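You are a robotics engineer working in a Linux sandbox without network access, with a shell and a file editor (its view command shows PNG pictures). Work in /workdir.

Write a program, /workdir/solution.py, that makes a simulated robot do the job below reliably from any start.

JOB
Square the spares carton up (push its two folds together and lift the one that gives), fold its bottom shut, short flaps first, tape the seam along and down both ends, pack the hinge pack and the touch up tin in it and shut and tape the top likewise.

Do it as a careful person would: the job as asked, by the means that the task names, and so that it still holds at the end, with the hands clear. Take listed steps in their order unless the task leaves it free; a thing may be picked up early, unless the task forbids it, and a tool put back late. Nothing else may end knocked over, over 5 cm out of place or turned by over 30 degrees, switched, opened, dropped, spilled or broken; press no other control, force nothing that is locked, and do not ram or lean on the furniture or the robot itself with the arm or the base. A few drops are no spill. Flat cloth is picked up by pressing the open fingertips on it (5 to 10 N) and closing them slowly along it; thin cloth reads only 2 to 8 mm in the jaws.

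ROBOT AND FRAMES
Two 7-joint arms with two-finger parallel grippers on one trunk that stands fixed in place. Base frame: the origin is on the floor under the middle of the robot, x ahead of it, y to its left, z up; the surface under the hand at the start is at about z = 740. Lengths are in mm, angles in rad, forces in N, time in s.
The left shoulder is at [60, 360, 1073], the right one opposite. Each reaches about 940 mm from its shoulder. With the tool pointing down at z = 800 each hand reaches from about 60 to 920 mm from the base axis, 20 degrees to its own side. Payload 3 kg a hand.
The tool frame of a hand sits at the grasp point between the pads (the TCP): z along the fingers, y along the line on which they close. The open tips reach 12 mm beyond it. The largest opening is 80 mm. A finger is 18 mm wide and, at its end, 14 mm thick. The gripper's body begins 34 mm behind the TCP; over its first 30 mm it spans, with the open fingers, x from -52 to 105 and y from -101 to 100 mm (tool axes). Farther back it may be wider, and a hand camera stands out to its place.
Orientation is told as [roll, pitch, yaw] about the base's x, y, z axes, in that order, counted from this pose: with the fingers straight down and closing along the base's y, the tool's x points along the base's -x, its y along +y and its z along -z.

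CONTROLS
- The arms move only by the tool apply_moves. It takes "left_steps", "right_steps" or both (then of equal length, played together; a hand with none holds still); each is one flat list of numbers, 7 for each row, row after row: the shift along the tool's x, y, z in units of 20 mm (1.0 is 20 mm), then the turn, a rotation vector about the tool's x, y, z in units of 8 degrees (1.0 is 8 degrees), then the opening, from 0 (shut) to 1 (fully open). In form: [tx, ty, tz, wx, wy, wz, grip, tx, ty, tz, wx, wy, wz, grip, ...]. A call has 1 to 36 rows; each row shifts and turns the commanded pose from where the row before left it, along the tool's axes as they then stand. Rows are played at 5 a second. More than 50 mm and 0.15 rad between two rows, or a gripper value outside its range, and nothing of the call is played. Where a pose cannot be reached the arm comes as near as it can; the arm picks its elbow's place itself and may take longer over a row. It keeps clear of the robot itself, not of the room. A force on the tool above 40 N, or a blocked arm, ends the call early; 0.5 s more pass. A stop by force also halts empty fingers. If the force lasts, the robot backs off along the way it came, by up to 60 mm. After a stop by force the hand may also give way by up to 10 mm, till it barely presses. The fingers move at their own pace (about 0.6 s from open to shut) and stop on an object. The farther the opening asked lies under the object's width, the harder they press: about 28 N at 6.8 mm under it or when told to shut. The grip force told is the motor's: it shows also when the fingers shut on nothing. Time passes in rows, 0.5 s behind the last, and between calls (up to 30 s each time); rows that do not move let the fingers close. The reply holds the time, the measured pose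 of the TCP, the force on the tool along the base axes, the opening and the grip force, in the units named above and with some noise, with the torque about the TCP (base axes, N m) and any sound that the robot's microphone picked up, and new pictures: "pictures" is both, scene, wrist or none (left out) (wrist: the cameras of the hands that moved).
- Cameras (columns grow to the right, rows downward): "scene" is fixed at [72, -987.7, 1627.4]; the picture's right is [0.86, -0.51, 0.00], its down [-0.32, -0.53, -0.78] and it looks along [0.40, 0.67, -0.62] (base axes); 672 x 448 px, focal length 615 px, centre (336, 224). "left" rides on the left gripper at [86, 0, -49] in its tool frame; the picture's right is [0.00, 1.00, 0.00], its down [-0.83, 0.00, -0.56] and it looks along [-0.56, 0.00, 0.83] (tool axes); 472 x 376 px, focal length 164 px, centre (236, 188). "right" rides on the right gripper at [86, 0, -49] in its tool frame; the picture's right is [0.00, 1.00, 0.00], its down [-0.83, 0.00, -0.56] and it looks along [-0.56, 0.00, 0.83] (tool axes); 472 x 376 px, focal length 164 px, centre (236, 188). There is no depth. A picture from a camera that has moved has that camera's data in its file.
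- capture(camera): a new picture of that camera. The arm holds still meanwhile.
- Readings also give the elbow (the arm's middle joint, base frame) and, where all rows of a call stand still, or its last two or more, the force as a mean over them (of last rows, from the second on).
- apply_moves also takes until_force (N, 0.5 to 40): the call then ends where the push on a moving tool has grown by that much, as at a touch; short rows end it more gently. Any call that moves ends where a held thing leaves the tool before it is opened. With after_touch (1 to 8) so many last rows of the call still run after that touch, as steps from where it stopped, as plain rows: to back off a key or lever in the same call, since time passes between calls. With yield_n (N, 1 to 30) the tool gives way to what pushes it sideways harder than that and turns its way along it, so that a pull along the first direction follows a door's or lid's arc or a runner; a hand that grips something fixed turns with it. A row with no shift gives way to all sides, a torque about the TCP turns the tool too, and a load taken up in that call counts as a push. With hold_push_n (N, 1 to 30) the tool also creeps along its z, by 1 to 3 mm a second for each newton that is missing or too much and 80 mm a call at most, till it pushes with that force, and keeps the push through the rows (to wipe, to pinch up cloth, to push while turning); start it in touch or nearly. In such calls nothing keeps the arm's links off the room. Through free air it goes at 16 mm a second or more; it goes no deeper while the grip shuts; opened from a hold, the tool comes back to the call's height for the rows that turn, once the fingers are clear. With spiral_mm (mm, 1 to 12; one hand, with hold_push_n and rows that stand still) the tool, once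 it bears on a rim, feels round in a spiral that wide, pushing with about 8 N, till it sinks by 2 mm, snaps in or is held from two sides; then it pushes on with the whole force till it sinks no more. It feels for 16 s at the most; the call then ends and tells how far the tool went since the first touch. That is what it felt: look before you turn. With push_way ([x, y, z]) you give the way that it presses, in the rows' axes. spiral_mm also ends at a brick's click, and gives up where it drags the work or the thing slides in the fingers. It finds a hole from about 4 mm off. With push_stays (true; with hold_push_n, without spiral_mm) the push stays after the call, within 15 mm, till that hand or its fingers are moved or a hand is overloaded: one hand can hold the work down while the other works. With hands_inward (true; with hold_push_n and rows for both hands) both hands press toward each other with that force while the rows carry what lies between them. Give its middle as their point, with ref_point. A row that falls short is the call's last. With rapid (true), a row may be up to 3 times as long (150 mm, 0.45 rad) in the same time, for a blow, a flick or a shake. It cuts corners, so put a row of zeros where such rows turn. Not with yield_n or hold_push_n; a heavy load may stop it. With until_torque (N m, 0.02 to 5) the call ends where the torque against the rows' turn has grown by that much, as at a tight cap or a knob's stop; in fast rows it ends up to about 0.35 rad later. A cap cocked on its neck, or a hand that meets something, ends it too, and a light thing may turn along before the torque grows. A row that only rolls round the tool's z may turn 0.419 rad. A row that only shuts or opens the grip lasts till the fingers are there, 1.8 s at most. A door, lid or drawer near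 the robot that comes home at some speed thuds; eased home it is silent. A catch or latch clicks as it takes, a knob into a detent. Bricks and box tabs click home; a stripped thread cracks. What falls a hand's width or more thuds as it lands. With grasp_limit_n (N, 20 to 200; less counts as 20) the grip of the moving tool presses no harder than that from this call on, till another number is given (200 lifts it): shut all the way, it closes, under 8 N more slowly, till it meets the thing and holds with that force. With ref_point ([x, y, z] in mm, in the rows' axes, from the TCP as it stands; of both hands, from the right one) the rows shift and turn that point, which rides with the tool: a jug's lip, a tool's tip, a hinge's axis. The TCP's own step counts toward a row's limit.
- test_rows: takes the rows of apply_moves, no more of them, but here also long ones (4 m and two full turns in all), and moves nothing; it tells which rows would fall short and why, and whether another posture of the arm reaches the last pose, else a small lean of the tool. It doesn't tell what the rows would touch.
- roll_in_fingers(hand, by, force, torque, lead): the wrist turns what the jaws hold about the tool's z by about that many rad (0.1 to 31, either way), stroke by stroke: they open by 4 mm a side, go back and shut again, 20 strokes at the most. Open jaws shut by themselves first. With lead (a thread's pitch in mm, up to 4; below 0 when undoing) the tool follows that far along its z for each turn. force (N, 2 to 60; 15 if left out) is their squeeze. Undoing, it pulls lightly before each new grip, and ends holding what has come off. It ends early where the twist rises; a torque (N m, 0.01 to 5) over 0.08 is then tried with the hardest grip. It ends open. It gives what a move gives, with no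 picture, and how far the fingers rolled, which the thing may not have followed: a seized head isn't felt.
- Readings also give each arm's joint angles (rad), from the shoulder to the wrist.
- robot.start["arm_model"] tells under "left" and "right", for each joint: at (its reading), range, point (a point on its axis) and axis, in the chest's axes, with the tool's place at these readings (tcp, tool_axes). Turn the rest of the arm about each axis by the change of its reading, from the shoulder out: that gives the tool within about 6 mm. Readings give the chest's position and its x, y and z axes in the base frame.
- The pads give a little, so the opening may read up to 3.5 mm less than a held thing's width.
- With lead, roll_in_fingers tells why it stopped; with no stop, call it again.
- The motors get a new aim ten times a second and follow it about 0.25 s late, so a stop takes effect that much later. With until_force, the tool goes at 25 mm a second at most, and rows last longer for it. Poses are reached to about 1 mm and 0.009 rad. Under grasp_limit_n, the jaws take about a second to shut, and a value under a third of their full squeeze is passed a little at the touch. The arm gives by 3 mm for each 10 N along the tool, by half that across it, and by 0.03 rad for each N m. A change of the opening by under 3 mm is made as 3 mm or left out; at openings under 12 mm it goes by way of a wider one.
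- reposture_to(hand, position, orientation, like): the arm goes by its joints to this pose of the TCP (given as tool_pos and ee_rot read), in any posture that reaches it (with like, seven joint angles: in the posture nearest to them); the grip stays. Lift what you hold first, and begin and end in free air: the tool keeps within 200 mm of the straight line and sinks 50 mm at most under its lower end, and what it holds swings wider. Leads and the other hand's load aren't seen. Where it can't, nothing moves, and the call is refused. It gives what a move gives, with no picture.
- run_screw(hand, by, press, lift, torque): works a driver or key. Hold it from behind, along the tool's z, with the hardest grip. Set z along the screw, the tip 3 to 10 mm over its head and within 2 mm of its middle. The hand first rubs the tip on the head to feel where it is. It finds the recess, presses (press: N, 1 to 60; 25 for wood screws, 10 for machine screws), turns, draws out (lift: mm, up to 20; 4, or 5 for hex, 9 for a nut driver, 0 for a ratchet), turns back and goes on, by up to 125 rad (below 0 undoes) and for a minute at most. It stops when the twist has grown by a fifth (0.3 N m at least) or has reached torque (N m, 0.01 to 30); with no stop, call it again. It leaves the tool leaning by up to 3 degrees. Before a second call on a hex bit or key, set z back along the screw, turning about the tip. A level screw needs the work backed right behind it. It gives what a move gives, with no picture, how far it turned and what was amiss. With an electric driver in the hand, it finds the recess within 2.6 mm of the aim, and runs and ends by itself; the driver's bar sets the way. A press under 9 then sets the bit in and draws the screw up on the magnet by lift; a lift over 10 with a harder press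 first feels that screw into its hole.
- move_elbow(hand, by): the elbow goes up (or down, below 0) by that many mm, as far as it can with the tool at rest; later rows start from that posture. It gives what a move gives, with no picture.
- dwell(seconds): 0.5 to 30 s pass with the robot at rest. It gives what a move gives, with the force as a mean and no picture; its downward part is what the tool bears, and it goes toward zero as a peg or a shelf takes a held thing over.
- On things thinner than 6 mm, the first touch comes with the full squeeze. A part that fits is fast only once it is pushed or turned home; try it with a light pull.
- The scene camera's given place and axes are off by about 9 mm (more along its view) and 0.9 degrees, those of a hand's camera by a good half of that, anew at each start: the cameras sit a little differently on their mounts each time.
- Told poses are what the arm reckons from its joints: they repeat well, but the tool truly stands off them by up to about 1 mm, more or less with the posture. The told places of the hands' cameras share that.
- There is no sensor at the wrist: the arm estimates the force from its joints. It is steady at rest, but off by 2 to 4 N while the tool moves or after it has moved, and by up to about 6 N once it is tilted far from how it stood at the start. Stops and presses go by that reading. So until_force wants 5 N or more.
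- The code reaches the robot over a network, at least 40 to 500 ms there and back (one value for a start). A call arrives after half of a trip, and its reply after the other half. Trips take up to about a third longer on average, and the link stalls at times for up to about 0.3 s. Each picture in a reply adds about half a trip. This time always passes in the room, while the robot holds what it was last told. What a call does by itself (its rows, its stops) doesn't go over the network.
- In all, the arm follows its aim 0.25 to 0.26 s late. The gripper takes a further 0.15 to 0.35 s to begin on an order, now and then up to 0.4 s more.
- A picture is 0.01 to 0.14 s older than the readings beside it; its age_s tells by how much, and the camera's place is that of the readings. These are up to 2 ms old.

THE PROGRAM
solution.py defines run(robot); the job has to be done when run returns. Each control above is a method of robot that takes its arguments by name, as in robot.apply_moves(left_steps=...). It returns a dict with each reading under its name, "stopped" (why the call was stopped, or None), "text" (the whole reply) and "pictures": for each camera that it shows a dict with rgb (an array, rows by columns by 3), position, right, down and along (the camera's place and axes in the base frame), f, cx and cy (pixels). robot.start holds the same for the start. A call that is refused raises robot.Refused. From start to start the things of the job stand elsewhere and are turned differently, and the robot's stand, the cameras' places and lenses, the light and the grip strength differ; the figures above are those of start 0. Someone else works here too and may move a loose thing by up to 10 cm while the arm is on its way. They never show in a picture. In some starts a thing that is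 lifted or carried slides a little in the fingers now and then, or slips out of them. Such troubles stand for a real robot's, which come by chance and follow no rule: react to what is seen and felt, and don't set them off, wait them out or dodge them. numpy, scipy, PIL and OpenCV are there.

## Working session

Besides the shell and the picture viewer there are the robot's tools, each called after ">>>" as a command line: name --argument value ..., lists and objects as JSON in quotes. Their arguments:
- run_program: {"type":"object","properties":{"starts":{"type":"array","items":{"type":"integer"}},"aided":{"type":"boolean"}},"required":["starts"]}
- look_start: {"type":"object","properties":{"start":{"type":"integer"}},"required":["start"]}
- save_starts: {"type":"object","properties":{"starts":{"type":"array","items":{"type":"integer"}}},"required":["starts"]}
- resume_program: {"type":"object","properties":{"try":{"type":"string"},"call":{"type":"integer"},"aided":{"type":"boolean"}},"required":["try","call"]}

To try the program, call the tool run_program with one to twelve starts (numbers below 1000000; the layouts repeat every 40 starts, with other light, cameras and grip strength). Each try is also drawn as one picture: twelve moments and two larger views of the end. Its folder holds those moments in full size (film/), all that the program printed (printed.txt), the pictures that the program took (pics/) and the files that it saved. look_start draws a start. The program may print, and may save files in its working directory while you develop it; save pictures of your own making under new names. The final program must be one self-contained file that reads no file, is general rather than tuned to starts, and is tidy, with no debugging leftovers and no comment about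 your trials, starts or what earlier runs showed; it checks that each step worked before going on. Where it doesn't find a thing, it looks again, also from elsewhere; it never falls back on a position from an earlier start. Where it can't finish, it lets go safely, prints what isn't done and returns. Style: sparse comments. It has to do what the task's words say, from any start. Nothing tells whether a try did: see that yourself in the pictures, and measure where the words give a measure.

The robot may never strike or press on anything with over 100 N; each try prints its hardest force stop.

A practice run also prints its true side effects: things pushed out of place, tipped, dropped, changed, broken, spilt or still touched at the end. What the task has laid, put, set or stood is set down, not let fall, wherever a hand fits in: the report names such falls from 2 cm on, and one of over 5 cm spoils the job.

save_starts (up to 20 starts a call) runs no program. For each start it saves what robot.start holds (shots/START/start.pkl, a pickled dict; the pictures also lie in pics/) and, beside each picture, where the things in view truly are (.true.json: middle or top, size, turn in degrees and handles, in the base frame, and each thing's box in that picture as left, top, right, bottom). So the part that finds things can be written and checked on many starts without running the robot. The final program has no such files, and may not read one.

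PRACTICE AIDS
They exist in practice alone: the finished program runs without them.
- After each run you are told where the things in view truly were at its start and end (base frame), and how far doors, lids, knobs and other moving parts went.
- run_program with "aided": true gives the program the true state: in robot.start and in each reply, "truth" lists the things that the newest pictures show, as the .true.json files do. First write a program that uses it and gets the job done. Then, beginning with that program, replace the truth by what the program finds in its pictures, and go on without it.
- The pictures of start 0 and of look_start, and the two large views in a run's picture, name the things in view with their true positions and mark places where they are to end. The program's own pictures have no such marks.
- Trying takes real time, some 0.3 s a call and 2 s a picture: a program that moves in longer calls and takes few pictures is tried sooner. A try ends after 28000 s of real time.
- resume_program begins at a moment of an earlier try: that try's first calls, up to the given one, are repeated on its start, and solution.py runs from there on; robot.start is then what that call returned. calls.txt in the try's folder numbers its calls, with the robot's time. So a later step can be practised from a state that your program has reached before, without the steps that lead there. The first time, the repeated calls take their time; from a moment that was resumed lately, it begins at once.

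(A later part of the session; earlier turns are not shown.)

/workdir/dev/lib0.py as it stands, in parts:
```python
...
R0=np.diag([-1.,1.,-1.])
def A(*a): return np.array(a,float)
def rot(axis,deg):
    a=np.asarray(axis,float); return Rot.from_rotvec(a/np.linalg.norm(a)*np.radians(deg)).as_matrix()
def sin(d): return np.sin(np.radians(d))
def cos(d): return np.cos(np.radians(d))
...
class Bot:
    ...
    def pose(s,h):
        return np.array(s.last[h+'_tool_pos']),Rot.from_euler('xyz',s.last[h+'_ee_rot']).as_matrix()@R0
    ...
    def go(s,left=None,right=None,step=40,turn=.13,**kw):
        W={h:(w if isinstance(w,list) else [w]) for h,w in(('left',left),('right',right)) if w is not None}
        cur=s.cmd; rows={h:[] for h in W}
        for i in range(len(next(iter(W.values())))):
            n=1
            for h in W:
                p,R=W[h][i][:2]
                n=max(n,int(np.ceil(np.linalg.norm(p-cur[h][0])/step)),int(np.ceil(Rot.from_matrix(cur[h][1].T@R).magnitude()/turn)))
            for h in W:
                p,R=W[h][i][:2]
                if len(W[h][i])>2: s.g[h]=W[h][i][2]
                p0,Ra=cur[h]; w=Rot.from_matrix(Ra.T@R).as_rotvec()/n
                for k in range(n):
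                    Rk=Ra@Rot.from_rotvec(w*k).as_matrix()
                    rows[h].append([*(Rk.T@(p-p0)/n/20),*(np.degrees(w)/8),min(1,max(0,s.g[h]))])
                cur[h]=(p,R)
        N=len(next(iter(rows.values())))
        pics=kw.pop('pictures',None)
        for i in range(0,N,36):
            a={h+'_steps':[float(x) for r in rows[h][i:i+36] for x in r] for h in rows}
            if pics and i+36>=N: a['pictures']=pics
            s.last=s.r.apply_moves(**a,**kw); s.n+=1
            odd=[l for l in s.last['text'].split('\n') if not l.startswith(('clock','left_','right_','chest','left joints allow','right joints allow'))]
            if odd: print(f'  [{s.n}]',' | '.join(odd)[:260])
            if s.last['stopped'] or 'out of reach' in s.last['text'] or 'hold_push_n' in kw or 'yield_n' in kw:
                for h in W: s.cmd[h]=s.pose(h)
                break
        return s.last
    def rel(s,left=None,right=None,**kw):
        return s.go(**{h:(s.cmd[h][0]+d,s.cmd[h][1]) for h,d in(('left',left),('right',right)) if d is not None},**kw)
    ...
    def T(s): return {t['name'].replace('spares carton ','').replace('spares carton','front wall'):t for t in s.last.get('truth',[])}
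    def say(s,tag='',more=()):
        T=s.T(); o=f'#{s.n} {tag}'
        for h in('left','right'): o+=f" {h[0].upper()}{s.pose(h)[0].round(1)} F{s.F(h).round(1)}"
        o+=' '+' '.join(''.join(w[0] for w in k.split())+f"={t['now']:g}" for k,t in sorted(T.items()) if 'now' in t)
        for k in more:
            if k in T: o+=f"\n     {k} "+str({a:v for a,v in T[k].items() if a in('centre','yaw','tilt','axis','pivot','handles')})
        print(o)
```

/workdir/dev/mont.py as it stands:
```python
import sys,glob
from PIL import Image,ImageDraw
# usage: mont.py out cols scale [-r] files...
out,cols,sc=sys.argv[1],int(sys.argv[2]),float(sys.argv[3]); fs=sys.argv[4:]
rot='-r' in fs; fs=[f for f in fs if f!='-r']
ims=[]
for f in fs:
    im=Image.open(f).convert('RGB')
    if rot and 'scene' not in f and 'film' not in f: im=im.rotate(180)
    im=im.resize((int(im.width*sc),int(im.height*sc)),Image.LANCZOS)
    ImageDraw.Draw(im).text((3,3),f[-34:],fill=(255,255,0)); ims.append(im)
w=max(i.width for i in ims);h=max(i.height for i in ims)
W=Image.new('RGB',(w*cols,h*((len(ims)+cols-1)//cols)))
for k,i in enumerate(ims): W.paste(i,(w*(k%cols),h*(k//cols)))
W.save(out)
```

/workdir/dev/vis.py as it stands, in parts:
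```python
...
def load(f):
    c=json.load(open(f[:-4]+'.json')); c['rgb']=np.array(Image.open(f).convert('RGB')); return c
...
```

```bash
cd /workdir; cat > dev/last.sh <<'E'
ls -d /workdir/runs/* | sort -V | tail -${1:-1} | head -1
E
sed -E 's/ [a-z]+f=[-0-9.]+//g' $(sh dev/last.sh)/printed.txt
```

```text
0 1 0 1
#3 sq L[651.2 148.6 753.1] F[-2.3 10.6  0.2] R[ 650.2 -208.4  754.4] F[-0.3 -9.6 -0.5] bw=178 lw=2 rw=2
#4 sq L[652.6 148.2 753.2] F[-2.9 25.9  2.2] R[ 650.7 -208.3  754.4] F[ -1.2 -24.4   1.2] bw=178 lw=2 rw=2
  [5] stops so far: 1, the hardest at 40 N | stopped in row 4 (left hand): the force on the tool passed its limit at 40 N (the readings are from after the stop); the commanded pose is now the measured one
#5 sq L[653.7 148.1 753.9] F[-1.4  2.8  0. ] R[ 651.1 -208.7  754.4] F[-0.2 -2.5 -0.8] bw=178 lw=2 rw=2
  [6] stops so far: 1, the hardest at 40 N
#6 lift L[653.4 148.1 753.5] F[-1.8  2.5 -0.4] R[ 651.3 -208.5  766. ] F[-0.6  0.  -1.7] bw=178 lw=2 rw=2
  [7] stops so far: 1, the hardest at 40 N
  [8] stops so far: 1, the hardest at 40 N
  [9] stops so far: 1, the hardest at 40 N
5 2 -10 3
  [10] stops so far: 1, the hardest at 40 N
#10 sq L[651.  150.4 752.9] F[-1.3 10.6  1.5] R[ 650.7 -206.4  756.2] F[ -0.7 -11.5   1.8] bw=178 lw=2 rw=2
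  [11] stops so far: 1, the hardest at 40 N
#11 sq L[651.8 150.1 752.8] F[-1.5 23.5  2.8] R[ 651.2 -206.2  756.2] F[  0.4 -23.9   3.5] bw=178 lw=2 rw=2
  [12] stops so far: 2, the hardest at 41 N | stopped in row 4 (right hand): the force on the tool passed its limit at 41 N (the readings are from after the stop); the commanded pose is now the measured one
#12 sq L[652.6 150.5 752.8] F[-0.6  1.7  0. ] R[ 651.7 -206.1  756.2] F[ 0.6 -1.5  0. ] bw=178 lw=2 rw=2
  [13] stops so far: 2, the hardest at 41 N
#13 lift L[652.4 150.  752.9] F[-0.9  0.6 -0.6] R[ 651.8 -206.6  767.2] F[ 0.7 -1.6 -1.8] bw=178 lw=2 rw=2
  [14] stops so far: 2, the hardest at 41 N
  [15] stops so far: 2, the hardest at 41 N
  [16] stops so far: 3, the hardest at 41 N | stopped in row 4 (left hand): the force on the tool passed its limit at 40 N (the readings are from after the stop); the commanded pose is now the measured one
8 3 8 9
  [17] stops so far: 3, the hardest at 41 N
#17 sq L[650.6 150.4 753.4] F[-0.4  8.5 -0.2] R[ 649.8 -209.3  759.4] F[-1.2 -8.  -0.6] bw=178 lw=2 rw=2
  [18] stops so far: 3, the hardest at 41 N
#18 sq L[651.9 150.2 753.3] F[-1.6 23.2  2.5] R[ 651.1 -208.8  759.5] F[ -1.3 -23.6   0.7] bw=178 lw=2 rw=2
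  [19] stops so far: 3, the hardest at 41 N
#19 sq L[653.2 150.  753.2] F[-2.2 37.2  2.9] R[ 651.9 -208.6  759.4] F[ -0.7 -37.5   0.8] bw=178 lw=2 rw=2
  [20] stops so far: 3, the hardest at 41 N
#20 lift L[653.2 150.1 753.2] F[-1.9 37.2  3.2] R[ 651.6 -207.5  772.6] F[  1.  -37.3   2.5] bw=172.6 lw=7.4 rw=7.4
```

```bash
cd /workdir; cat > dev/rec.py <<'E'

class _Rec:
    """Development only: logs replies, and replays them up to the moment of a resume."""
    def __init__(s,robot,src):
        import pickle,zlib
        s._r=robot; s.Refused=robot.Refused; s._q=[]; s.start=robot.start; s._f=open('log.pkl','wb')
        if robot.start['clock']>0:
            L=[]
            with open(src,'rb') as f:
                while True:
                    try: L.append(pickle.load(f))
                    except EOFError: break
            k=min((abs(e[1].get('clock',-9)-robot.start['clock']),i) for i,e in enumerate(L) if isinstance(e[1],dict))
            print('REPLAY',k,len(L))
            s.start=L[0][1]; s._q=L[1:k[1]+1]
        pickle.dump(('start',s.start,{}),s._f)
    def __getattr__(s,name):
        import pickle
        def f(**kw):
            if s._q:
                n,r,kw0=s._q.pop(0)
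                assert n==name,(n,name)
                kw=kw0
                if not s._q: print('REPLAY DONE')
            else:
                try: r=getattr(s._r,name)(**kw)
                except s.Refused as e: r=str(e)
            pickle.dump((name,r,kw),s._f); s._f.flush()
            if isinstance(r,str): raise s.Refused(r)
            return r
        return f
_run=run
def run(robot):
    import sys,traceback
    out=sys.stdout; sys.stdout=open('out.txt','w',buffering=1)
    try: _run(_Rec(robot,_SRC))
    except Exception: traceback.print_exc(file=sys.stdout); print('CRASH',file=out)
    finally: sys.stdout=out
E
cat > dev/mk.sh <<'E'
# usage: mk.sh script.py [run number to replay from]
cd /workdir
cat dev/lib0.py dev/$1 > solution.py
src=$( [ -n "$2" ] && ls -d /workdir/runs/$(printf %03d $2)_* )
echo "_SRC='$src/log.pkl'" >> solution.py; cat dev/rec.py >> solution.py; echo $src
E
cat > dev/o.sh <<'E'
d=$(sh /workdir/dev/last.sh $1); echo $d
if grep -q 'REPLAY DONE' $d/out.txt; then sed '1,/REPLAY DONE/d' $d/out.txt; else cat $d/out.txt; fi | sed -E 's/ [a-z]+f=-?0(\.[0-9])?\b//g; s/ (bw|rw)=[0-9.]+//g'
E
sed -i "s/'chest','left joints allow'/'chest','stops so far','left joints allow'/; s/\[:260\]/.replace('the force on the tool changed by as much as was asked; the commanded pose now lies on the row\\\\'s line, as far along as the tool got','touch')[:260]/" dev/lib0.py
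cat > dev/e1.py <<'E'
def run(robot):
    b=Bot(robot)
    c=A(650,-30,740)
    def RL(t): return rot(X,-t)@rot(Z,-90)@R0
    def RR(t): return rot(X,t)@rot(Z,90)@R0
    e=A(-9,0,12)
    b.go(left=(c+A(0,200,150),RL(0),.3),right=(c+A(0,-190,150),RR(0),.3),pictures='both')
    ok=False
    for tl,hl,tr,hr,d in[(8,3,8,9,d) for d in(11,14,17,20,23,26)]:
        y=b.T()['front wall']['centre'][1]
        pl=A(650,y+105,740+hl)-RL(tl)@e; pr=A(650,y-245,740+hr)-RR(tr)@e
        b.go(left=[(pl+10*Z,RL(tl)),(pl,RL(tl))],right=[(pr+10*Z,RR(tr)),(pr,RR(tr))],step=20)
        print(tl,hl,tr,hr,d)
        b.rel(left=-d*Y,right=d*Y,step=2); b.say('sq')
        b.rel(right=12*Z,step=3); b.say('lift')
        if b.T()['left wall']['now']>4: ok=True;break
        b.rel(right=-12*Z,step=3)
        b.rel(left=d*Y,right=-d*Y,step=6)
    b.rel(right=12*Z+Y,step=3); b.say('lift')
    b.rel(right=12*Z+Y,step=3); b.say('lift')
    for i in range(5):
        b.rel(right=8*Z,step=3); b.say('lift',['front wall'])
    b.go(right=b.cmd['right'],left=b.cmd['left'],pictures='both')
E
sh dev/mk.sh e1.py
```

```text
(no output)
```

>>> run_program --starts '[36]' --aided true

```text
start 36: the program ran to its end; ended at 28 s after 17 calls; force stops 0; side effects: spares carton right is still touched; spares carton back is still touched; spares carton left is still touched; picture: runs/008_start36/film.png
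truly, at the start (base frame, mm): spares carton middle [650.0, 40.0, 742.0], turned -90.0 degrees; hinge pack middle [604.0, 305.0, 760.0], turned -20.0 degrees; spares carton inside top [608.0, 40.0, 813.0], turned -90.0 degrees; touch up tin middle [780.0, 295.0, 769.0], turned -169.0 degrees; spares carton back bottom flap middle [566.0, -100.0, 751.0], turned to 0.0 degrees (shut 90.0, open 0.0); spares carton back wall middle [650.0, -100.0, 751.0], turned to 178.0 degrees (shut 90.0, open 0.0); thumb screw middle [535.0, 610.0, 758.0], turned -90.0 degrees; spares carton front bottom flap middle [566.0, 40.0, 742.0], turned to 0.0 degrees (shut 90.0, open 0.0); spares carton back top flap middle [734.0, -100.0, 751.0], turned to 0.0 degrees (shut 90.0, open 0.0); spares carton left bottom flap middle [570.0, 70.0, 748.0], turned to 0.0 degrees (shut 90.0, open 0.0); spares carton left wall middle [650.0, 70.0, 748.0], turned to 2.0 degrees (shut 90.0, open 0.0); blue tape gun middle [659.0, -346.0, 769.0], turned 10.0 degrees; fault current switch middle [635.0, 640.0, 778.0], turned -90.0 degrees; spares carton front top flap middle [734.0, 40.0, 742.0], turned to 0.0 degrees (shut 90.0, open 0.0); spares carton left top flap middle [730.0, 70.0, 748.0], turned to 0.0 degrees (shut 90.0, open 0.0); circuit breaker middle [635.0, 575.0, 778.0], turned -90.0 degrees
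truly, at the end (base frame, mm): spares carton middle [649.0, 28.0, 750.0], turned -90.0 degrees; hinge pack middle [604.0, 305.0, 760.0], turned -20.0 degrees; spares carton inside top [607.0, 34.0, 822.0], turned -90.0 degrees; touch up tin middle [780.0, 295.0, 769.0], turned -169.0 degrees; spares carton left wall middle [649.0, 66.0, 777.0], turned to 22.0 degrees (shut 90.0, open 0.0); spares carton right wall middle [649.0, -135.0, 791.0], turned to 22.0 degrees (shut 90.0, open 0.0); spares carton left top flap middle [729.0, 66.0, 777.0], turned to 0.0 degrees (shut 90.0, open 0.0); spares carton back wall middle [649.0, -97.0, 818.0], turned to 158.0 degrees (shut 90.0, open 0.0); spares carton left bottom flap middle [569.0, 66.0, 777.0], turned to 0.0 degrees (shut 90.0, open 0.0); spares carton right top flap middle [729.0, -135.0, 791.0], turned to -0.0 degrees (shut 90.0, open 0.0); spares carton right bottom flap middle [569.0, -135.0, 791.0], turned to -0.0 degrees (shut 90.0, open 0.0); spares carton front top flap middle [733.0, 27.0, 750.0], turned to 0.0 degrees (shut 90.0, open 0.0); spares carton back top flap middle [733.0, -97.0, 818.0], turned to 0.0 degrees (shut 90.0, open 0.0); spares carton back bottom flap middle [565.0, -97.0, 818.0], turned to 0.0 degrees (shut 90.0, open 0.0); spares carton front bottom flap middle [565.0, 28.0, 751.0], turned to 0.0 degrees (shut 90.0, open 0.0); blue tape gun middle [659.0, -346.0, 769.0], turned 10.0 degrees
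truly, parts that move: spares carton back bottom flap turns from 90 (shut) to 0 (open) degrees: 0 at the start, 0 to 0 on the way, 0 at the end; spares carton back wall turns from 90 (shut) to 0 (open) degrees: 178 at the start, 155.8 to 178 on the way, 158 at the end; spares carton front bottom flap turns from 90 (shut) to 0 (open) degrees: 0 at the start, 0 to 0 on the way, 0 at the end; spares carton back top flap turns from 90 (shut) to 0 (open) degrees: 0 at the start, 0 to 0 on the way, 0 at the end; spares carton left bottom flap turns from 90 (shut) to 0 (open) degrees: 0 at the start, 0 to 0 on the way, 0 at the end; spares carton left wall turns from 90 (shut) to 0 (open) degrees: 2 at the start, 2 to 24.2 on the way, 22 at the end; spares carton front top flap turns from 90 (shut) to 0 (open) degrees: 0 at the start, 0 to 0 on the way, 0 at the end; spares carton left top flap turns from 90 (shut) to 0 (open) degrees: 0 at the start, 0 to 0 on the way, 0 at the end
```

```bash
cd /workdir; sh dev/o.sh; ls -la $(sh dev/last.sh); df -h /workdir
```

```text
/workdir/runs/008_start36
8 3 8 9 11
#3 sq L[651.3 150.  753.2] F[-1.6 10.3  0.5] R[ 650.4 -209.7  760.2] F[  0.4 -10.2  -1.1] lw=2
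#4 lift L[650.6 145.2 753.3] F[-1.4  0.  -1.3] R[ 650.1 -204.5  772.1] F[-0.4 -0.4 -1.7] lw=2
8 3 8 9 14
#8 sq L[652.1 143.7 753.3] F[-2.3 17.   1.1] R[ 650.7 -215.5  759.6] F[ -1.2 -15.9  -0.6] lw=2
#9 lift L[652.3 143.2 753.3] F[-1.6 16.3  0.1] R[ 650.4 -214.9  772.2] F[ -0.4 -15.7  -0.7] lw=7.3
#10 lift L[652.2 143.2 753.3] F[-2.2 16.4  1.2] R[ 650.9 -212.8  784.6] F[ -0.8 -14.5   0.7] lw=12.5
#11 lift L[651.9 142.2 753.1] F[-2.4 14.5  0.4] R[ 650.3 -211.1  796.3] F[  0.6 -11.6   1.2] lw=17.4
#12 lift L[651.7 141.4 753.1] F[-2.4 12.5  0.3] R[ 650.2 -209.7  803.4] F[ 0.4 -8.8 -0.5] lw=20.5
     front wall {'centre': [650.0, 31.0, 742.0], 'yaw': -90.0, 'tilt': 0}
#13 lift L[651.5 139.5 753.3] F[-1.7  9.5 -0.2] R[ 650.1 -208.6  811.5] F[ 0.4 -6.  -2.1] lw=23.6
     front wall {'centre': [649.0, 29.0, 742.0], 'yaw': -90.0, 'tilt': 0}
#14 lift L[651.4 138.6 753.1] F[-1.7  7.8 -0.4] R[ 649.9 -207.7  819.5] F[ 0.4 -4.7 -1.1] lw=24.2
     front wall {'centre': [649.0, 28.0, 744.0], 'yaw': -90.0, 'tilt': 1}
#15 lift L[651.1 138.1 753.1] F[-1.7  6.7 -0.6] R[ 650.2 -206.9  827.6] F[ 0.  -4.5 -1.4] lw=24.2
     front wall {'centre': [649.0, 28.0, 747.0], 'yaw': -90.0, 'tilt': 3}
#16 lift L[651.  137.7 753.1] F[-2.   6.1 -0.4] R[ 650.4 -206.9  835. ] F[ 0.8 -3.2 -1.4] lw=22
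     front wall {'centre': [649.0, 28.0, 750.0], 'yaw': -90.0, 'tilt': 5}
total 7092
drwxr-xr-x 4 agent agent    4096 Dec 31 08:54 .
drwxr-xr-x 8 agent agent    4096 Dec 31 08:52 ..
-rw-r--r-- 1 agent agent     362 Jan  1  1970 calls.txt
drwxr-xr-x 2 agent agent    4096 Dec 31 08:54 film
-rw-r--r-- 1 agent agent 1217040 Jan  1  1970 film.png
-rw-r--r-- 1 agent agent 6005977 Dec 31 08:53 log.pkl
-rw-r--r-- 1 agent agent    2182 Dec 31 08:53 out.txt
drwxr-xr-x 2 agent agent    4096 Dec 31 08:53 pics
-rw-r--r-- 1 agent agent       0 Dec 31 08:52 printed.txt
-rw-r--r-- 1 agent agent    5981 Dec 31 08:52 solution.py
Filesystem      Size  Used Avail Use% Mounted on
/dev/vda        252G  1.5G   80G   2% /
```

```bash
cd /workdir; python3 - <<'E'
s=open('dev/e1.py').read()
s=s[:s.index('    for i in range(5)')]+'''
    a0=b.pose('left')[0]+b.pose('left')[1]@e; a0[0]=650; a0[2]=743.5
    def W(t,sq):
        tl=np.clip(t-50,8,32)
        a=a0+Z*max(0,18*sin(tl)-2.5)
        cc=a0+A(0,-200-140*cos(t),140*sin(t))
        return (a-sq*Y-RL(tl)@e,RL(tl)),(cc+sq*Y-RR(8)@e,RR(8))
    def arc(ts,sq,**k):
        w=[W(t,sq) for t in ts]
        b.go(left=[x[0] for x in w],right=[x[1] for x in w],step=6,**k); b.say(f'arc{ts[-1]}',['front wall'])
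    arc([22,26,30],5);arc([35,40,45],3);arc([50,55,60],2);arc([65,70,75],2,pictures='both');arc([80,85,90],2,pictures='both')
    arc([85,80,75,70],2);arc([65,60],2)
    arc([65,70,75,80,85,90,95,100],2);arc([105,110],2);arc([115,120],2,pictures='both');arc([115,110,105,100],2);arc([95,90],2);arc([85,80],2)
    b.last=robot.dwell(seconds=20);b.say('dwell')
'''
open('dev/e1.py','w').write(s)
E
sh dev/mk.sh e1.py 8
```

```text
/workdir/runs/008_start36
```

>>> resume_program --try "008_start36" --call 11 --aided true

```text
start 36: the program ran to its end; ended at 74 s after 14 calls; force stops 0; side effects: spares carton back is still touched; picture: runs/009_start36/film.png
truly, at the start (base frame, mm): spares carton middle [650.0, 40.0, 742.0], turned -90.0 degrees; hinge pack middle [604.0, 305.0, 760.0], turned -20.0 degrees; spares carton inside top [608.0, 40.0, 813.0], turned -90.0 degrees; touch up tin middle [780.0, 295.0, 769.0], turned -169.0 degrees; spares carton back bottom flap middle [566.0, -100.0, 751.0], turned to 0.0 degrees (shut 90.0, open 0.0); spares carton back wall middle [650.0, -100.0, 751.0], turned to 178.0 degrees (shut 90.0, open 0.0); thumb screw middle [535.0, 610.0, 758.0], turned -90.0 degrees; spares carton front bottom flap middle [566.0, 40.0, 742.0], turned to 0.0 degrees (shut 90.0, open 0.0); spares carton back top flap middle [734.0, -100.0, 751.0], turned to 0.0 degrees (shut 90.0, open 0.0); spares carton left bottom flap middle [570.0, 70.0, 748.0], turned to 0.0 degrees (shut 90.0, open 0.0); spares carton left wall middle [650.0, 70.0, 748.0], turned to 2.0 degrees (shut 90.0, open 0.0); blue tape gun middle [659.0, -346.0, 769.0], turned 10.0 degrees; fault current switch middle [635.0, 640.0, 778.0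], turned -90.0 degrees; spares carton front top flap middle [734.0, 40.0, 742.0], turned to 0.0 degrees (shut 90.0, open 0.0); spares carton left top flap middle [730.0, 70.0, 748.0], turned to 0.0 degrees (shut 90.0, open 0.0); circuit breaker middle [635.0, 575.0, 778.0], turned -90.0 degrees
truly, at the end (base frame, mm): spares carton middle [650.0, 3.0, 742.0], turned -90.0 degrees; hinge pack middle [604.0, 305.0, 760.0], turned -20.0 degrees; touch up tin middle [780.0, 295.0, 769.0], turned -169.0 degrees; spares carton left wall middle [650.0, 102.0, 814.0], turned to 88.0 degrees (shut 90.0, open 0.0); spares carton right wall middle [649.0, -102.0, 814.0], turned to 88.0 degrees (shut 90.0, open 0.0); spares carton back wall middle [650.0, -2.0, 885.0], turned to 92.0 degrees (shut 90.0, open 0.0); spares carton left top flap middle [730.0, 102.0, 814.0], turned to 0.0 degrees (shut 90.0, open 0.0); spares carton left bottom flap middle [570.0, 102.0, 814.0], turned to 0.0 degrees (shut 90.0, open 0.0); spares carton right top flap middle [729.0, -102.0, 813.0], turned to 0.0 degrees (shut 90.0, open 0.0); spares carton right bottom flap middle [569.0, -101.0, 813.0], turned to -0.0 degrees (shut 90.0, open 0.0); spares carton back top flap middle [734.0, -2.0, 885.0], turned to 0.0 degrees (shut 90.0, open 0.0); spares carton back bottom flap middle [566.0, -2.0, 885.0], turned to 0.0 degrees (shut 90.0, open 0.0); spares carton front top flap middle [734.0, 2.0, 742.0], turned to 0.4 degrees (shut 90.0, open 0.0); spares carton front bottom flap middle [566.0, 3.0, 742.0], turned to 0.0 degrees (shut 90.0, open 0.0); blue tape gun middle [659.0, -346.0, 769.0], turned 10.0 degrees; spares carton leaflet middle [989.0, -40.0, 873.0], turned -90.0 degrees
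truly, parts that move: spares carton back bottom flap turns from 90 (shut) to 0 (open) degrees: 0 at the start, 0 to 0 on the way, 0 at the end; spares carton back wall turns from 90 (shut) to 0 (open) degrees: 178 at the start, 45 to 178 on the way, 92 at the end; spares carton front bottom flap turns from 90 (shut) to 0 (open) degrees: 0 at the start, 0 to 0 on the way, 0 at the end; spares carton back top flap turns from 90 (shut) to 0 (open) degrees: 0 at the start, 0 to 0 on the way, 0 at the end; spares carton left bottom flap turns from 90 (shut) to 0 (open) degrees: 0 at the start, 0 to 0 on the way, 0 at the end; spares carton left wall turns from 90 (shut) to 0 (open) degrees: 2 at the start, 2 to 135 on the way, 88 at the end; spares carton front top flap turns from 90 (shut) to 0 (open) degrees: 0 at the start, 0 to 0.4 on the way, 0.4 at the end; spares carton left top flap turns from 90 (shut) to 0 (open) degrees: 0 at the start, 0 to 0 on the way, 0 at the end
```

```bash
cd /workdir; sh dev/o.sh; d=$(sh dev/last.sh); ls $d/pics; python3 dev/mont.py v/a.png 3 1 -r $(ls $d/pics/*.png | tail -9)
```

```text
/workdir/runs/009_start36
#11 lift L[651.9 142.2 753.1] F[-2.4 14.5  0.4] R[ 650.3 -211.1  796.3] F[  0.6 -11.6   1.2] lw=17.4
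#12 arc30 L[651.2 141.7 753.2] F[-1.2  8.9 -2.2] R[ 650.6 -199.1  825.3] F[ 0.3 -6.4  0. ] lw=30.6
     front wall {'centre': [649.0, 31.0, 742.0], 'yaw': -90.0, 'tilt': 0}
#13 arc45 L[650.5 141.6 753.3] F[-1.7  6.3 -1.9] R[ 650.3 -177.3  854.4] F[ 0.1 -5.9  2.1] lw=45.8
     front wall {'centre': [649.0, 31.0, 742.0], 'yaw': -90.0, 'tilt': 0}
#14 arc60 L[650.8 142.  753.5] F[-2.1  3.4 -2.6] R[ 650.2 -148.9  876.3] F[ 0.4 -4.1  1. ] lw=60.7
     front wall {'centre': [648.0, 30.0, 742.0], 'yaw': -90.0, 'tilt': 0}
#15 arc75 L[650.4 143.2 755.7] F[-1.8  1.4 -3.5] R[ 649.3 -114.3  890.4] F[-0.1 -3.   1.2] lw=78
     front wall {'centre': [649.0, 29.0, 745.0], 'yaw': -90.0, 'tilt': 2}
#16 arc90 L[650.8 143.6 755.2] F[-2.6  2.3 -3.7] R[649.7 -78.2 894.8] F[-0.5 -3.9  0.1] lw=100.5
     front wall {'centre': [649.0, 11.0, 746.0], 'yaw': -90.0, 'tilt': 2}
#17 arc70 L[650.8 142.2 755.7] F[-1.7 -0.6 -1. ] R[ 650.5 -126.3  890.5] F[-0.3 -2.7  7.8] lw=76.7
     front wall {'centre': [648.0, 16.0, 742.0], 'yaw': -90.0, 'tilt': 0}
#18 arc60 L[650.9 142.1 754.2] F[-1.   1.2 -1. ] R[ 650.3 -148.2  876.9] F[-0.6 -3.4  1.8] lw=61.1
     front wall {'centre': [648.0, 29.0, 742.0], 'yaw': -90.0, 'tilt': 0}
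#19 arc100 L[650.8 144.8 755.1] F[-0.4  4.1 -5. ] R[650.2 -54.2 892.4] F[ 0.7 -4.3  0.3] lw=121
     front wall {'centre': [648.0, -18.0, 757.0], 'yaw': -90.0, 'tilt': 1}
#20 arc110 L[651.4 146.5 755.1] F[-1.3  8.8 -4.7] R[650.6 -33.4 885.2] F[ 0.5 -8.9 -0.5] lw=135
     front wall {'centre': [649.0, -14.0, 771.0], 'yaw': -90.0, 'tilt': 5}
#21 arc120 L[654.2 155.6 755.8] F[-0.3 24.6 -6.7] R[653.5 -19.8 875.1] F[ -0.5 -26.3   3.4] lw=135
     front wall {'centre': [652.0, 7.0, 762.0], 'yaw': -90.0, 'tilt': 9}
#22 arc100 L[650.5 143.4 755.6] F[-1.8  1.2 -2.6] R[650.  -53.1 892.7] F[ 0.1 -1.1 -0.8] lw=120.6
     front wall {'centre': [648.0, -1.0, 761.0], 'yaw': -90.0, 'tilt': 6}
#23 arc90 L[650.4 143.3 755.8] F[-2.   0.4 -2.1] R[650.2 -76.2 897.8] F[-1.2  0.2  5.1] lw=98.4
     front wall {'centre': [649.0, 2.0, 742.0], 'yaw': -90.0, 'tilt': 0}
#24 arc80 L[650.4 143.5 755.7] F[-2.5 -0.1 -1.1] R[ 650.4 -101.   899.2] F[-3.1 -0.4 11.6] lw=88.2
     front wall {'centre': [649.0, 2.0, 742.0], 'yaw': -90.0, 'tilt': 0}
#24 dwell L[650.4 143.5 755.6] F[-2.6 -0.4 -1. ] R[ 651.8 -101.3  899.3] F[ 0.5 -0.5 11.1] lw=88
020_left.json
020_left.png
020_right.json
020_right.png
020_scene.json
020_scene.png
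021_left.json
021_left.png
021_right.json
021_right.png
021_scene.json
021_scene.png
028_left.json
028_left.png
028_right.json
028_right.png
028_scene.json
028_scene.png
```

View /workdir/v/a.png

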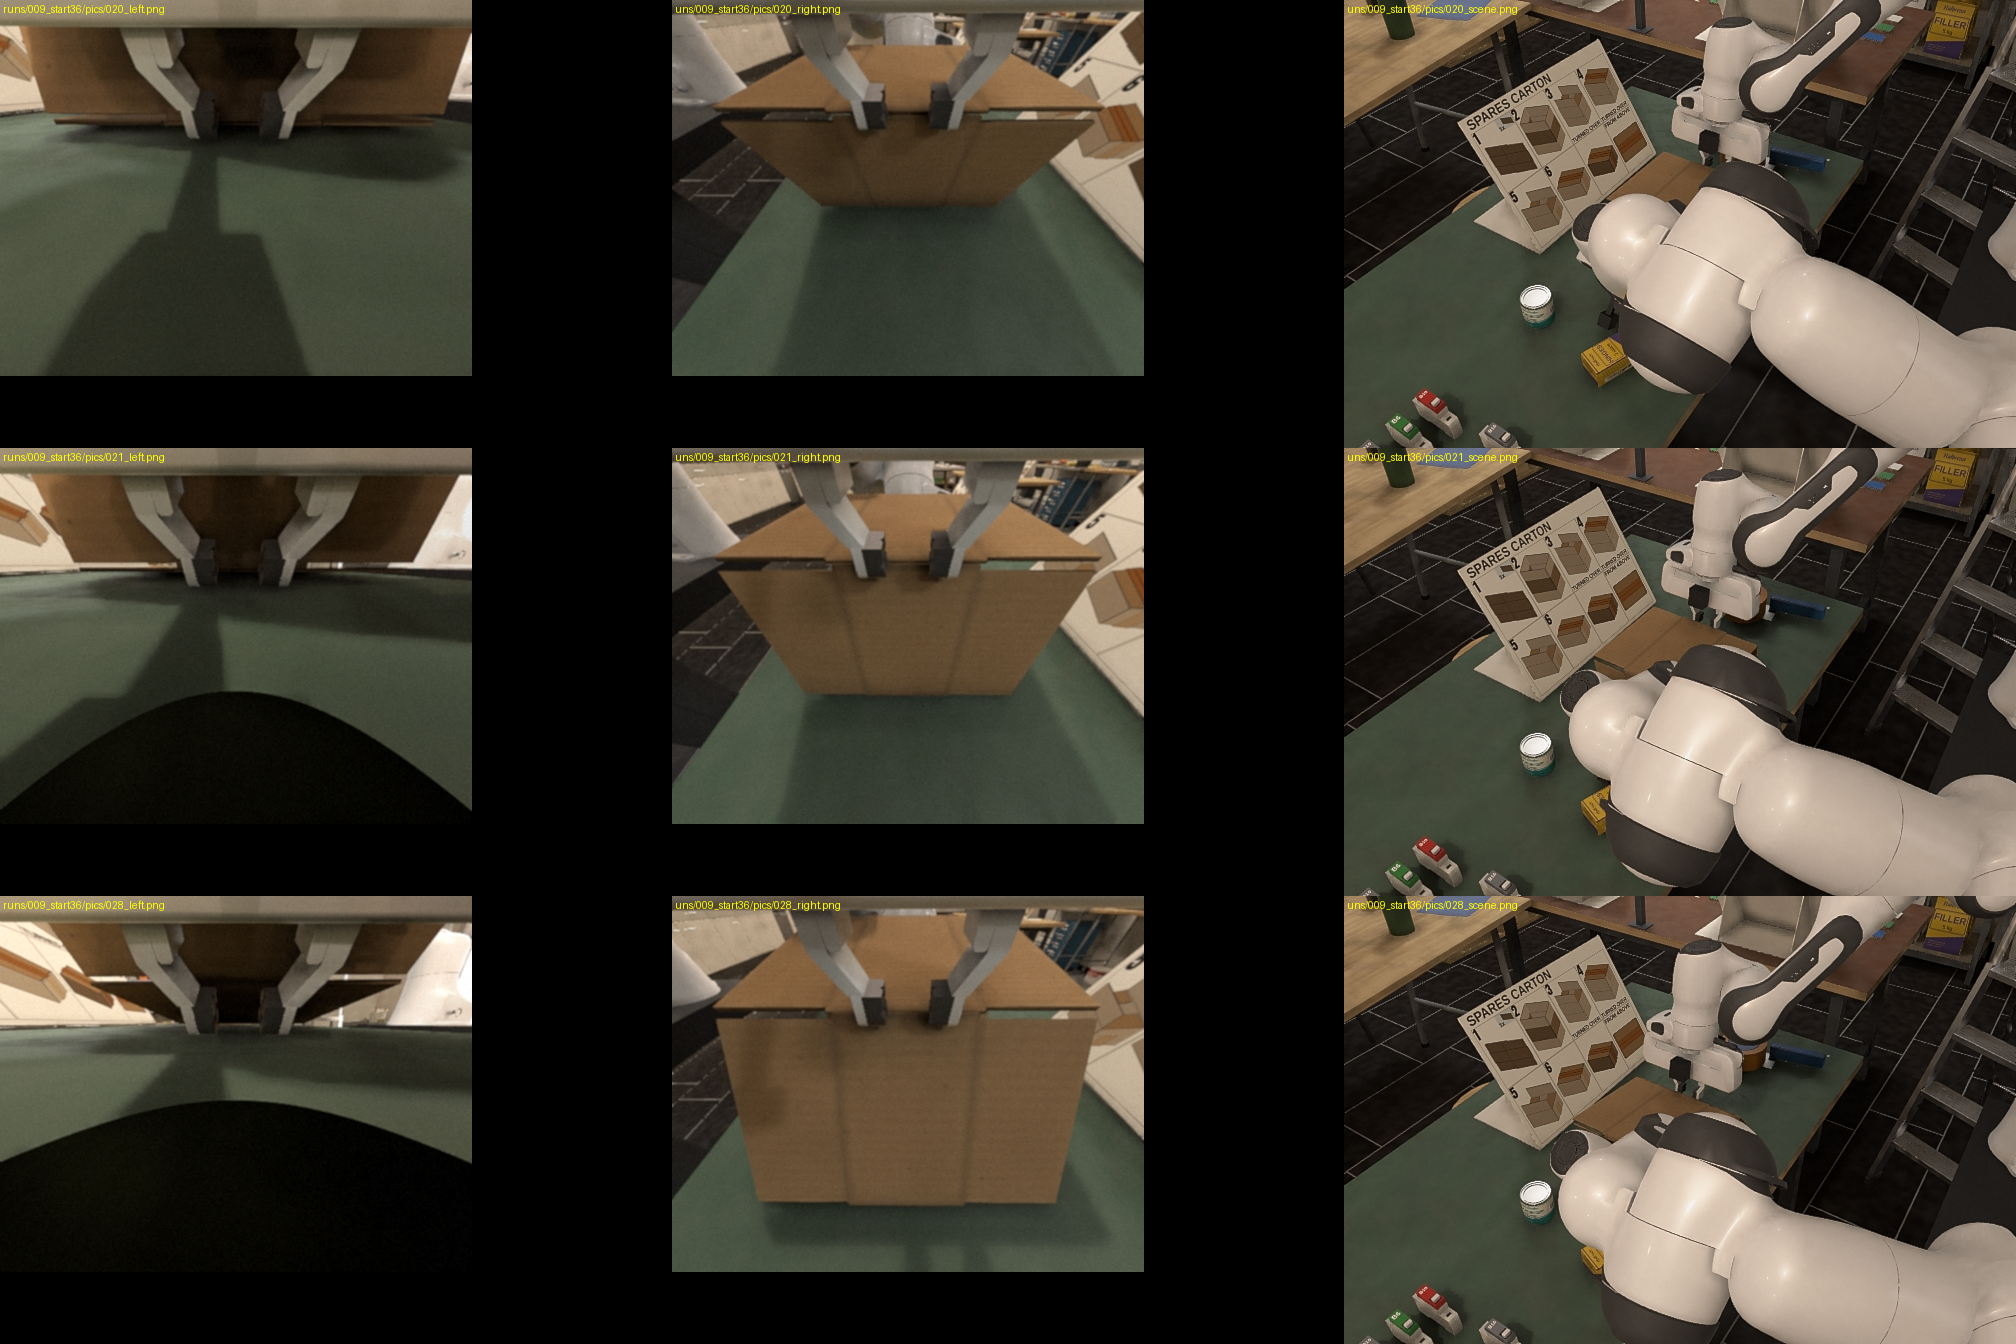

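```bash
cd /workdir; tail -8 runs/009_start36/calls.txt; python3 - <<'E'
s=open('dev/e1.py').read()
s=s[:s.index('arc([105,110],2)')]+'''
    arc([95,90],2)
    b.rel(right=A(0,-15,10),step=3);b.say('rel')
    b.rel(right=A(0,-25,20),left=A(0,20,40),step=5);b.say('rel',['front wall'])
    b.last=robot.dwell(seconds=20);b.n+=1;b.say('dwell',['front wall','back wall'])
    b.rel(left=200*Z,right=30*Z)
    bw=A(*b.T()['back wall']['centre']); 
    # left presses on the top wall, right folds the right bottom flap
    RLp=rot(X,-30)@rot(Z,-90)@R0
    b.go(left=(bw+A(0,50,35),RLp,.6))
    b.rel(left=-30*Z,step=4,until_force=5); b.rel(left=-4*Z); b.say('press')
    f=b.T()['right bottom flap']; print(f)
    pv=A(*f['pivot']); ax=A(*f['axis']); ax/=np.linalg.norm(ax)
    d=-X; n=np.cross(ax,d); print(n)
    def P(a,r=50):
        R=rot(Z,np.clip(70-a*.8,0,70))@rot(Y,-65)@R0
        return (pv+20*ax*np.sign(ax[2])+rot(ax,a)@(r*d-16*n)-R@A(0,0,6),R,0)
    p=P(-20)
    b.go(right=[(p[0]+100*Z,p[1],0),p],pictures='both');b.say('pre')
    for top in(30,60,90,110,130):
        b.go(right=[P(a) for a in range(-10,top+1,10)],step=8);b.say(f'fold{top}')
        b.go(right=[P(a) for a in range(top,-21,-10)],step=12);b.say('rel')
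    b.last=robot.dwell(seconds=20);b.n+=1;b.say('dwell',['front wall','back wall'])
    b.go(left=b.cmd['left'],right=b.cmd['right'],pictures='both')
'''
open('dev/e1.py','w').write(s)
E
sh dev/mk.sh e1.py 9
```

```text
18 37.5 s apply_moves
19 42.9 s apply_moves
20 44.7 s apply_moves
21 46.5 s apply_moves
22 49.7 s apply_moves
23 51.6 s apply_moves
24 53.4 s apply_moves
25 74.0 s dwell
/workdir/runs/009_start36
```

>>> resume_program --try "009_start36" --call 19 --aided true

```text
start 36: the program ran to its end; ended at 121 s after 21 calls; force stops 6, the hardest at 151 N; side effects: none; picture: runs/010_start36/film.png
truly, at the start (base frame, mm): spares carton middle [650.0, 40.0, 742.0], turned -90.0 degrees; hinge pack middle [604.0, 305.0, 760.0], turned -20.0 degrees; spares carton inside top [608.0, 40.0, 813.0], turned -90.0 degrees; touch up tin middle [780.0, 295.0, 769.0], turned -169.0 degrees; spares carton back bottom flap middle [566.0, -100.0, 751.0], turned to 0.0 degrees (shut 90.0, open 0.0); spares carton back wall middle [650.0, -100.0, 751.0], turned to 178.0 degrees (shut 90.0, open 0.0); thumb screw middle [535.0, 610.0, 758.0], turned -90.0 degrees; spares carton front bottom flap middle [566.0, 40.0, 742.0], turned to 0.0 degrees (shut 90.0, open 0.0); spares carton back top flap middle [734.0, -100.0, 751.0], turned to 0.0 degrees (shut 90.0, open 0.0); spares carton left bottom flap middle [570.0, 70.0, 748.0], turned to 0.0 degrees (shut 90.0, open 0.0); spares carton left wall middle [650.0, 70.0, 748.0], turned to 2.0 degrees (shut 90.0, open 0.0); blue tape gun middle [659.0, -346.0, 769.0], turned 10.0 degrees; fault current switch middle [635.0, 640.0, 778.0], turned -90.0 degrees; spares carton front top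 flap middle [734.0, 40.0, 742.0], turned to 0.0 degrees (shut 90.0, open 0.0); spares carton left top flap middle [730.0, 70.0, 748.0], turned to 0.0 degrees (shut 90.0, open 0.0); circuit breaker middle [635.0, 575.0, 778.0], turned -90.0 degrees
truly, at the end (base frame, mm): spares carton middle [713.0, 60.0, 742.0], turned -112.0 degrees; hinge pack middle [604.0, 305.0, 760.0], turned -20.0 degrees; touch up tin middle [780.0, 295.0, 769.0], turned -169.0 degrees; spares carton back wall middle [677.0, -32.0, 844.0], turned to 135.4 degrees (shut 90.0, open 0.0); spares carton back bottom flap middle [599.0, -1.0, 843.0], turned to 1.3 degrees (shut 90.0, open 0.0); spares carton right bottom flap middle [583.0, -51.0, 791.0], turned to 0.0 degrees (shut 90.0, open 0.0); spares carton right wall middle [658.0, -80.0, 792.0], turned to 44.6 degrees (shut 90.0, open 0.0); spares carton back top flap middle [755.0, -63.0, 844.0], turned to 0.0 degrees (shut 90.0, open 0.0); spares carton right top flap middle [732.0, -110.0, 791.0], turned to 0.0 degrees (shut 90.0, open 0.0); spares carton left wall middle [732.0, 108.0, 794.0], turned to 44.6 degrees (shut 90.0, open 0.0); spares carton front bottom flap middle [635.0, 91.0, 742.0], turned to 0.0 degrees (shut 90.0, open 0.0); spares carton left bottom flap middle [658.0, 138.0, 794.0], turned to 0.1 degrees (shut 90.0, open 0.0); spares carton left top flap middle [807.0, 79.0, 794.0], turned to 0.1 degrees (shut 90.0, open 0.0); spares carton front top flap middle [791.0, 29.0, 742.0], turned to 0.0 degrees (shut 90.0, open 0.0); blue tape gun middle [659.0, -346.0, 769.0], turned 10.0 degrees; spares carton leaflet middle [989.0, -40.0, 873.0], turned -90.0 degrees
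truly, parts that move: spares carton back bottom flap turns from 90 (shut) to 0 (open) degrees: 0 at the start, 0 to 1.3 on the way, 1.3 at the end; spares carton back wall turns from 90 (shut) to 0 (open) degrees: 178 at the start, 59 to 178 on the way, 135.4 at the end; spares carton front bottom flap turns from 90 (shut) to 0 (open) degrees: 0 at the start, 0 to 0 on the way, 0 at the end; spares carton back top flap turns from 90 (shut) to 0 (open) degrees: 0 at the start, 0 to 0 on the way, 0 at the end; spares carton left bottom flap turns from 90 (shut) to 0 (open) degrees: 0 at the start, 0 to 0.1 on the way, 0.1 at the end; spares carton left wall turns from 90 (shut) to 0 (open) degrees: 2 at the start, 2 to 121 on the way, 44.6 at the end; spares carton front top flap turns from 90 (shut) to 0 (open) degrees: 0 at the start, 0 to 0 on the way, 0 at the end; spares carton left top flap turns from 90 (shut) to 0 (open) degrees: 0 at the start, 0 to 0.1 on the way, 0.1 at the end
```

```bash
cd /workdir; sh dev/o.sh
```

```text
/workdir/runs/010_start36
#19 arc100 L[650.8 144.8 755.1] F[-0.4  4.1 -5. ] R[650.2 -54.2 892.4] F[ 0.7 -4.3  0.3] lw=121
     front wall {'centre': [648.0, -18.0, 757.0], 'yaw': -90.0, 'tilt': 1}
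#20 arc90 L[650.7 143.6 755.3] F[-0.5  2.3 -4.2] R[649.7 -77.4 894.7] F[ 0.2 -2.  -1.5] lw=101.4
     front wall {'centre': [648.0, 5.0, 744.0], 'yaw': -90.0, 'tilt': 0}
#21 rel L[650.7 143.4 755.4] F[-0.6  0.8 -3.4] R[650.3 -91.9 904.1] F[-0.1 -0.3  0.1] lw=61.2
#22 rel L[650.4 162.3 795.1] F[-1.9 -0.8 -3.4] R[ 650.1 -116.4  925.2] F[-0.7 -0.3 -1.2] lw=61.1
     front wall {'centre': [648.0, 11.0, 742.0], 'yaw': -90.0, 'tilt': 0}
#23 dwell L[650.3 162.5 795.2] F[-1.5 -0.8 -3.3] R[ 650.1 -116.4  924.9] F[-0.8 -0.4 -1.2] lw=61.1
     front wall {'centre': [648.0, 11.0, 742.0], 'yaw': -90.0, 'tilt': 0}
     back wall {'centre': [648.0, -56.0, 868.0], 'axis': [-1.0, 0.0, 0.0], 'pivot': [648.0, -156.0, 866.0]}
#27 press L[648.6  -6.1 868.7] F[-1.8 -3.1 -0.6] R[ 649.8 -117.2  954.4] F[ 1.2 -0.5 -0.2] lw=49.5
{'name': 'spares carton right bottom flap', 'centre': [569.0, -114.0, 796.0], 'handles': [[542.0, -100.0, 779.0]], 'moves': 'turns', 'axis': [0.0, 0.65, -0.76], 'pivot': [605.0, -114.0, 796.0], 'now': -0.0, 'shut_open': [90.0, 0.0]}
[-0.    0.76  0.65]
  [28] stopped in row 12 (right hand): the force on the tool passed its limit at 151 N (the readings are from after the stop); the commanded pose is now the measured one
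#28 pre L[649.1  -6.5 868.4] F[-0.9  0.2 -2.1] R[ 561.3 -156.   809. ] F[ 0.1 -0.6  0.3] bbf=1.3 lw=30.3
#29 fold30 L[648.8  -6.4 868.6] F[-1.9 -0.3 -2. ] R[ 550.  -123.   821.8] F[-0.6 -0.5  2.6] bbf=1.3 lw=30.5
  [30] stopped in row 7 (right hand): the force on the tool passed its limit at 49 N (the readings are from after the stop); the commanded pose is now the measured one
#30 rel L[648.8  -6.5 868.7] F[-1.9 -0.1 -2.2] R[ 550.4 -137.2  810.3] F[ 0.6 -0.9  2.2] bbf=1.3 lw=30.7
  [31] stopped in row 5 (right hand): the force on the tool passed its limit at 60 N (the readings are from after the stop); the commanded pose is now the measured one
#31 fold60 L[649.1  -6.6 868.4] F[-1.8 -0.6 -2.2] R[ 553.4 -146.3  804.1] F[-0.9 -1.2  0. ] bbf=1.3 lw=31
  [32] right hand out of reach, approached as far as the arm can: row 6 (row 6: joint 5 at its end (1 is at the shoulder); short by 7.0 mm and 0.105 rad)
#32 rel L[648.8  -6.  868.6] F[-0.9  0.  -1.3] R[ 558.1 -116.   827.9] F[-1.7 -0.4  2. ] bbf=1.3 lw=31.3
  [33] stopped in row 6 (right hand): the force on the tool passed its limit at 64 N (the readings are from after the stop); the commanded pose is now the measured one
#33 fold90 L[649.   -6.4 868.6] F[-1.6  0.  -1.4] R[ 557.3 -140.7  808.1] F[0.9 0.2 1.1] bbf=1.3 lw=38.8
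  [34] right hand out of reach, approached as far as the arm can: row 5 (row 5: joint 5 at its end (1 is at the shoulder); short by 8.0 mm and 0.122 rad)
#34 rel L[648.9  -6.1 868.6] F[-1.7 -0.5 -1.5] R[ 567.8 -119.4  823.9] F[-1.3  0.5  2.8] bbf=1.3 lw=41.3
  [35] stopped in row 5 (right hand): the force on the tool passed its limit at 40 N (the readings are from after the stop); the commanded pose is now the measured one
#35 fold110 L[649.   -6.3 868.6] F[-2.  -0.4 -1.2] R[ 561.2 -137.4  808.9] F[-0.7 -0.8  0.9] bbf=1.3 lw=41.3
  [36] right hand out of reach, approached as far as the arm can: row 4 (row 4: joint 5 at its end (1 is at the shoulder); short by 10.0 mm and 0.122 rad)
#36 rel L[648.8  -5.8 868.5] F[-2.3 -0.3 -1.9] R[ 577.4 -119.9  823.9] F[ 1.  -0.6  1.8] bbf=1.3 lw=42.2
  [37] stopped in row 8 (right hand): the force on the tool passed its limit at 40 N (the readings are from after the stop); the commanded pose is now the measured one
#37 fold130 L[649.3  -6.6 868.4] F[-1.7 -0.8 -2.4] R[ 556.5 -148.   804.1] F[-0.4 -1.9  1.5] bbf=1.3 lw=42.3
  [38] right hand out of reach, approached as far as the arm can: row 5 (row 5: joint 5 at its end (1 is at the shoulder); short by 6.0 mm and 0.087 rad)
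#38 rel L[648.7  -5.7 868.9] F[-2.2 -0.3 -3.2] R[ 587.8 -119.   826.5] F[-0.6 -1.2  1. ] bbf=1.3 lw=44.6
#39 dwell L[648.8  -5.8 868.8] F[-2.  -0.5 -3.2] R[ 587.8 -119.2  826.4] F[-0.7 -1.5  1. ] bbf=1.3 lw=44.6
     front wall {'centre': [713.0, 60.0, 742.0], 'yaw': -112.0, 'tilt': 0}
     back wall {'centre': [677.0, -32.0, 844.0], 'axis': [-0.93, 0.37, 0.0], 'pivot': [640.0, -125.0, 842.0]}
```

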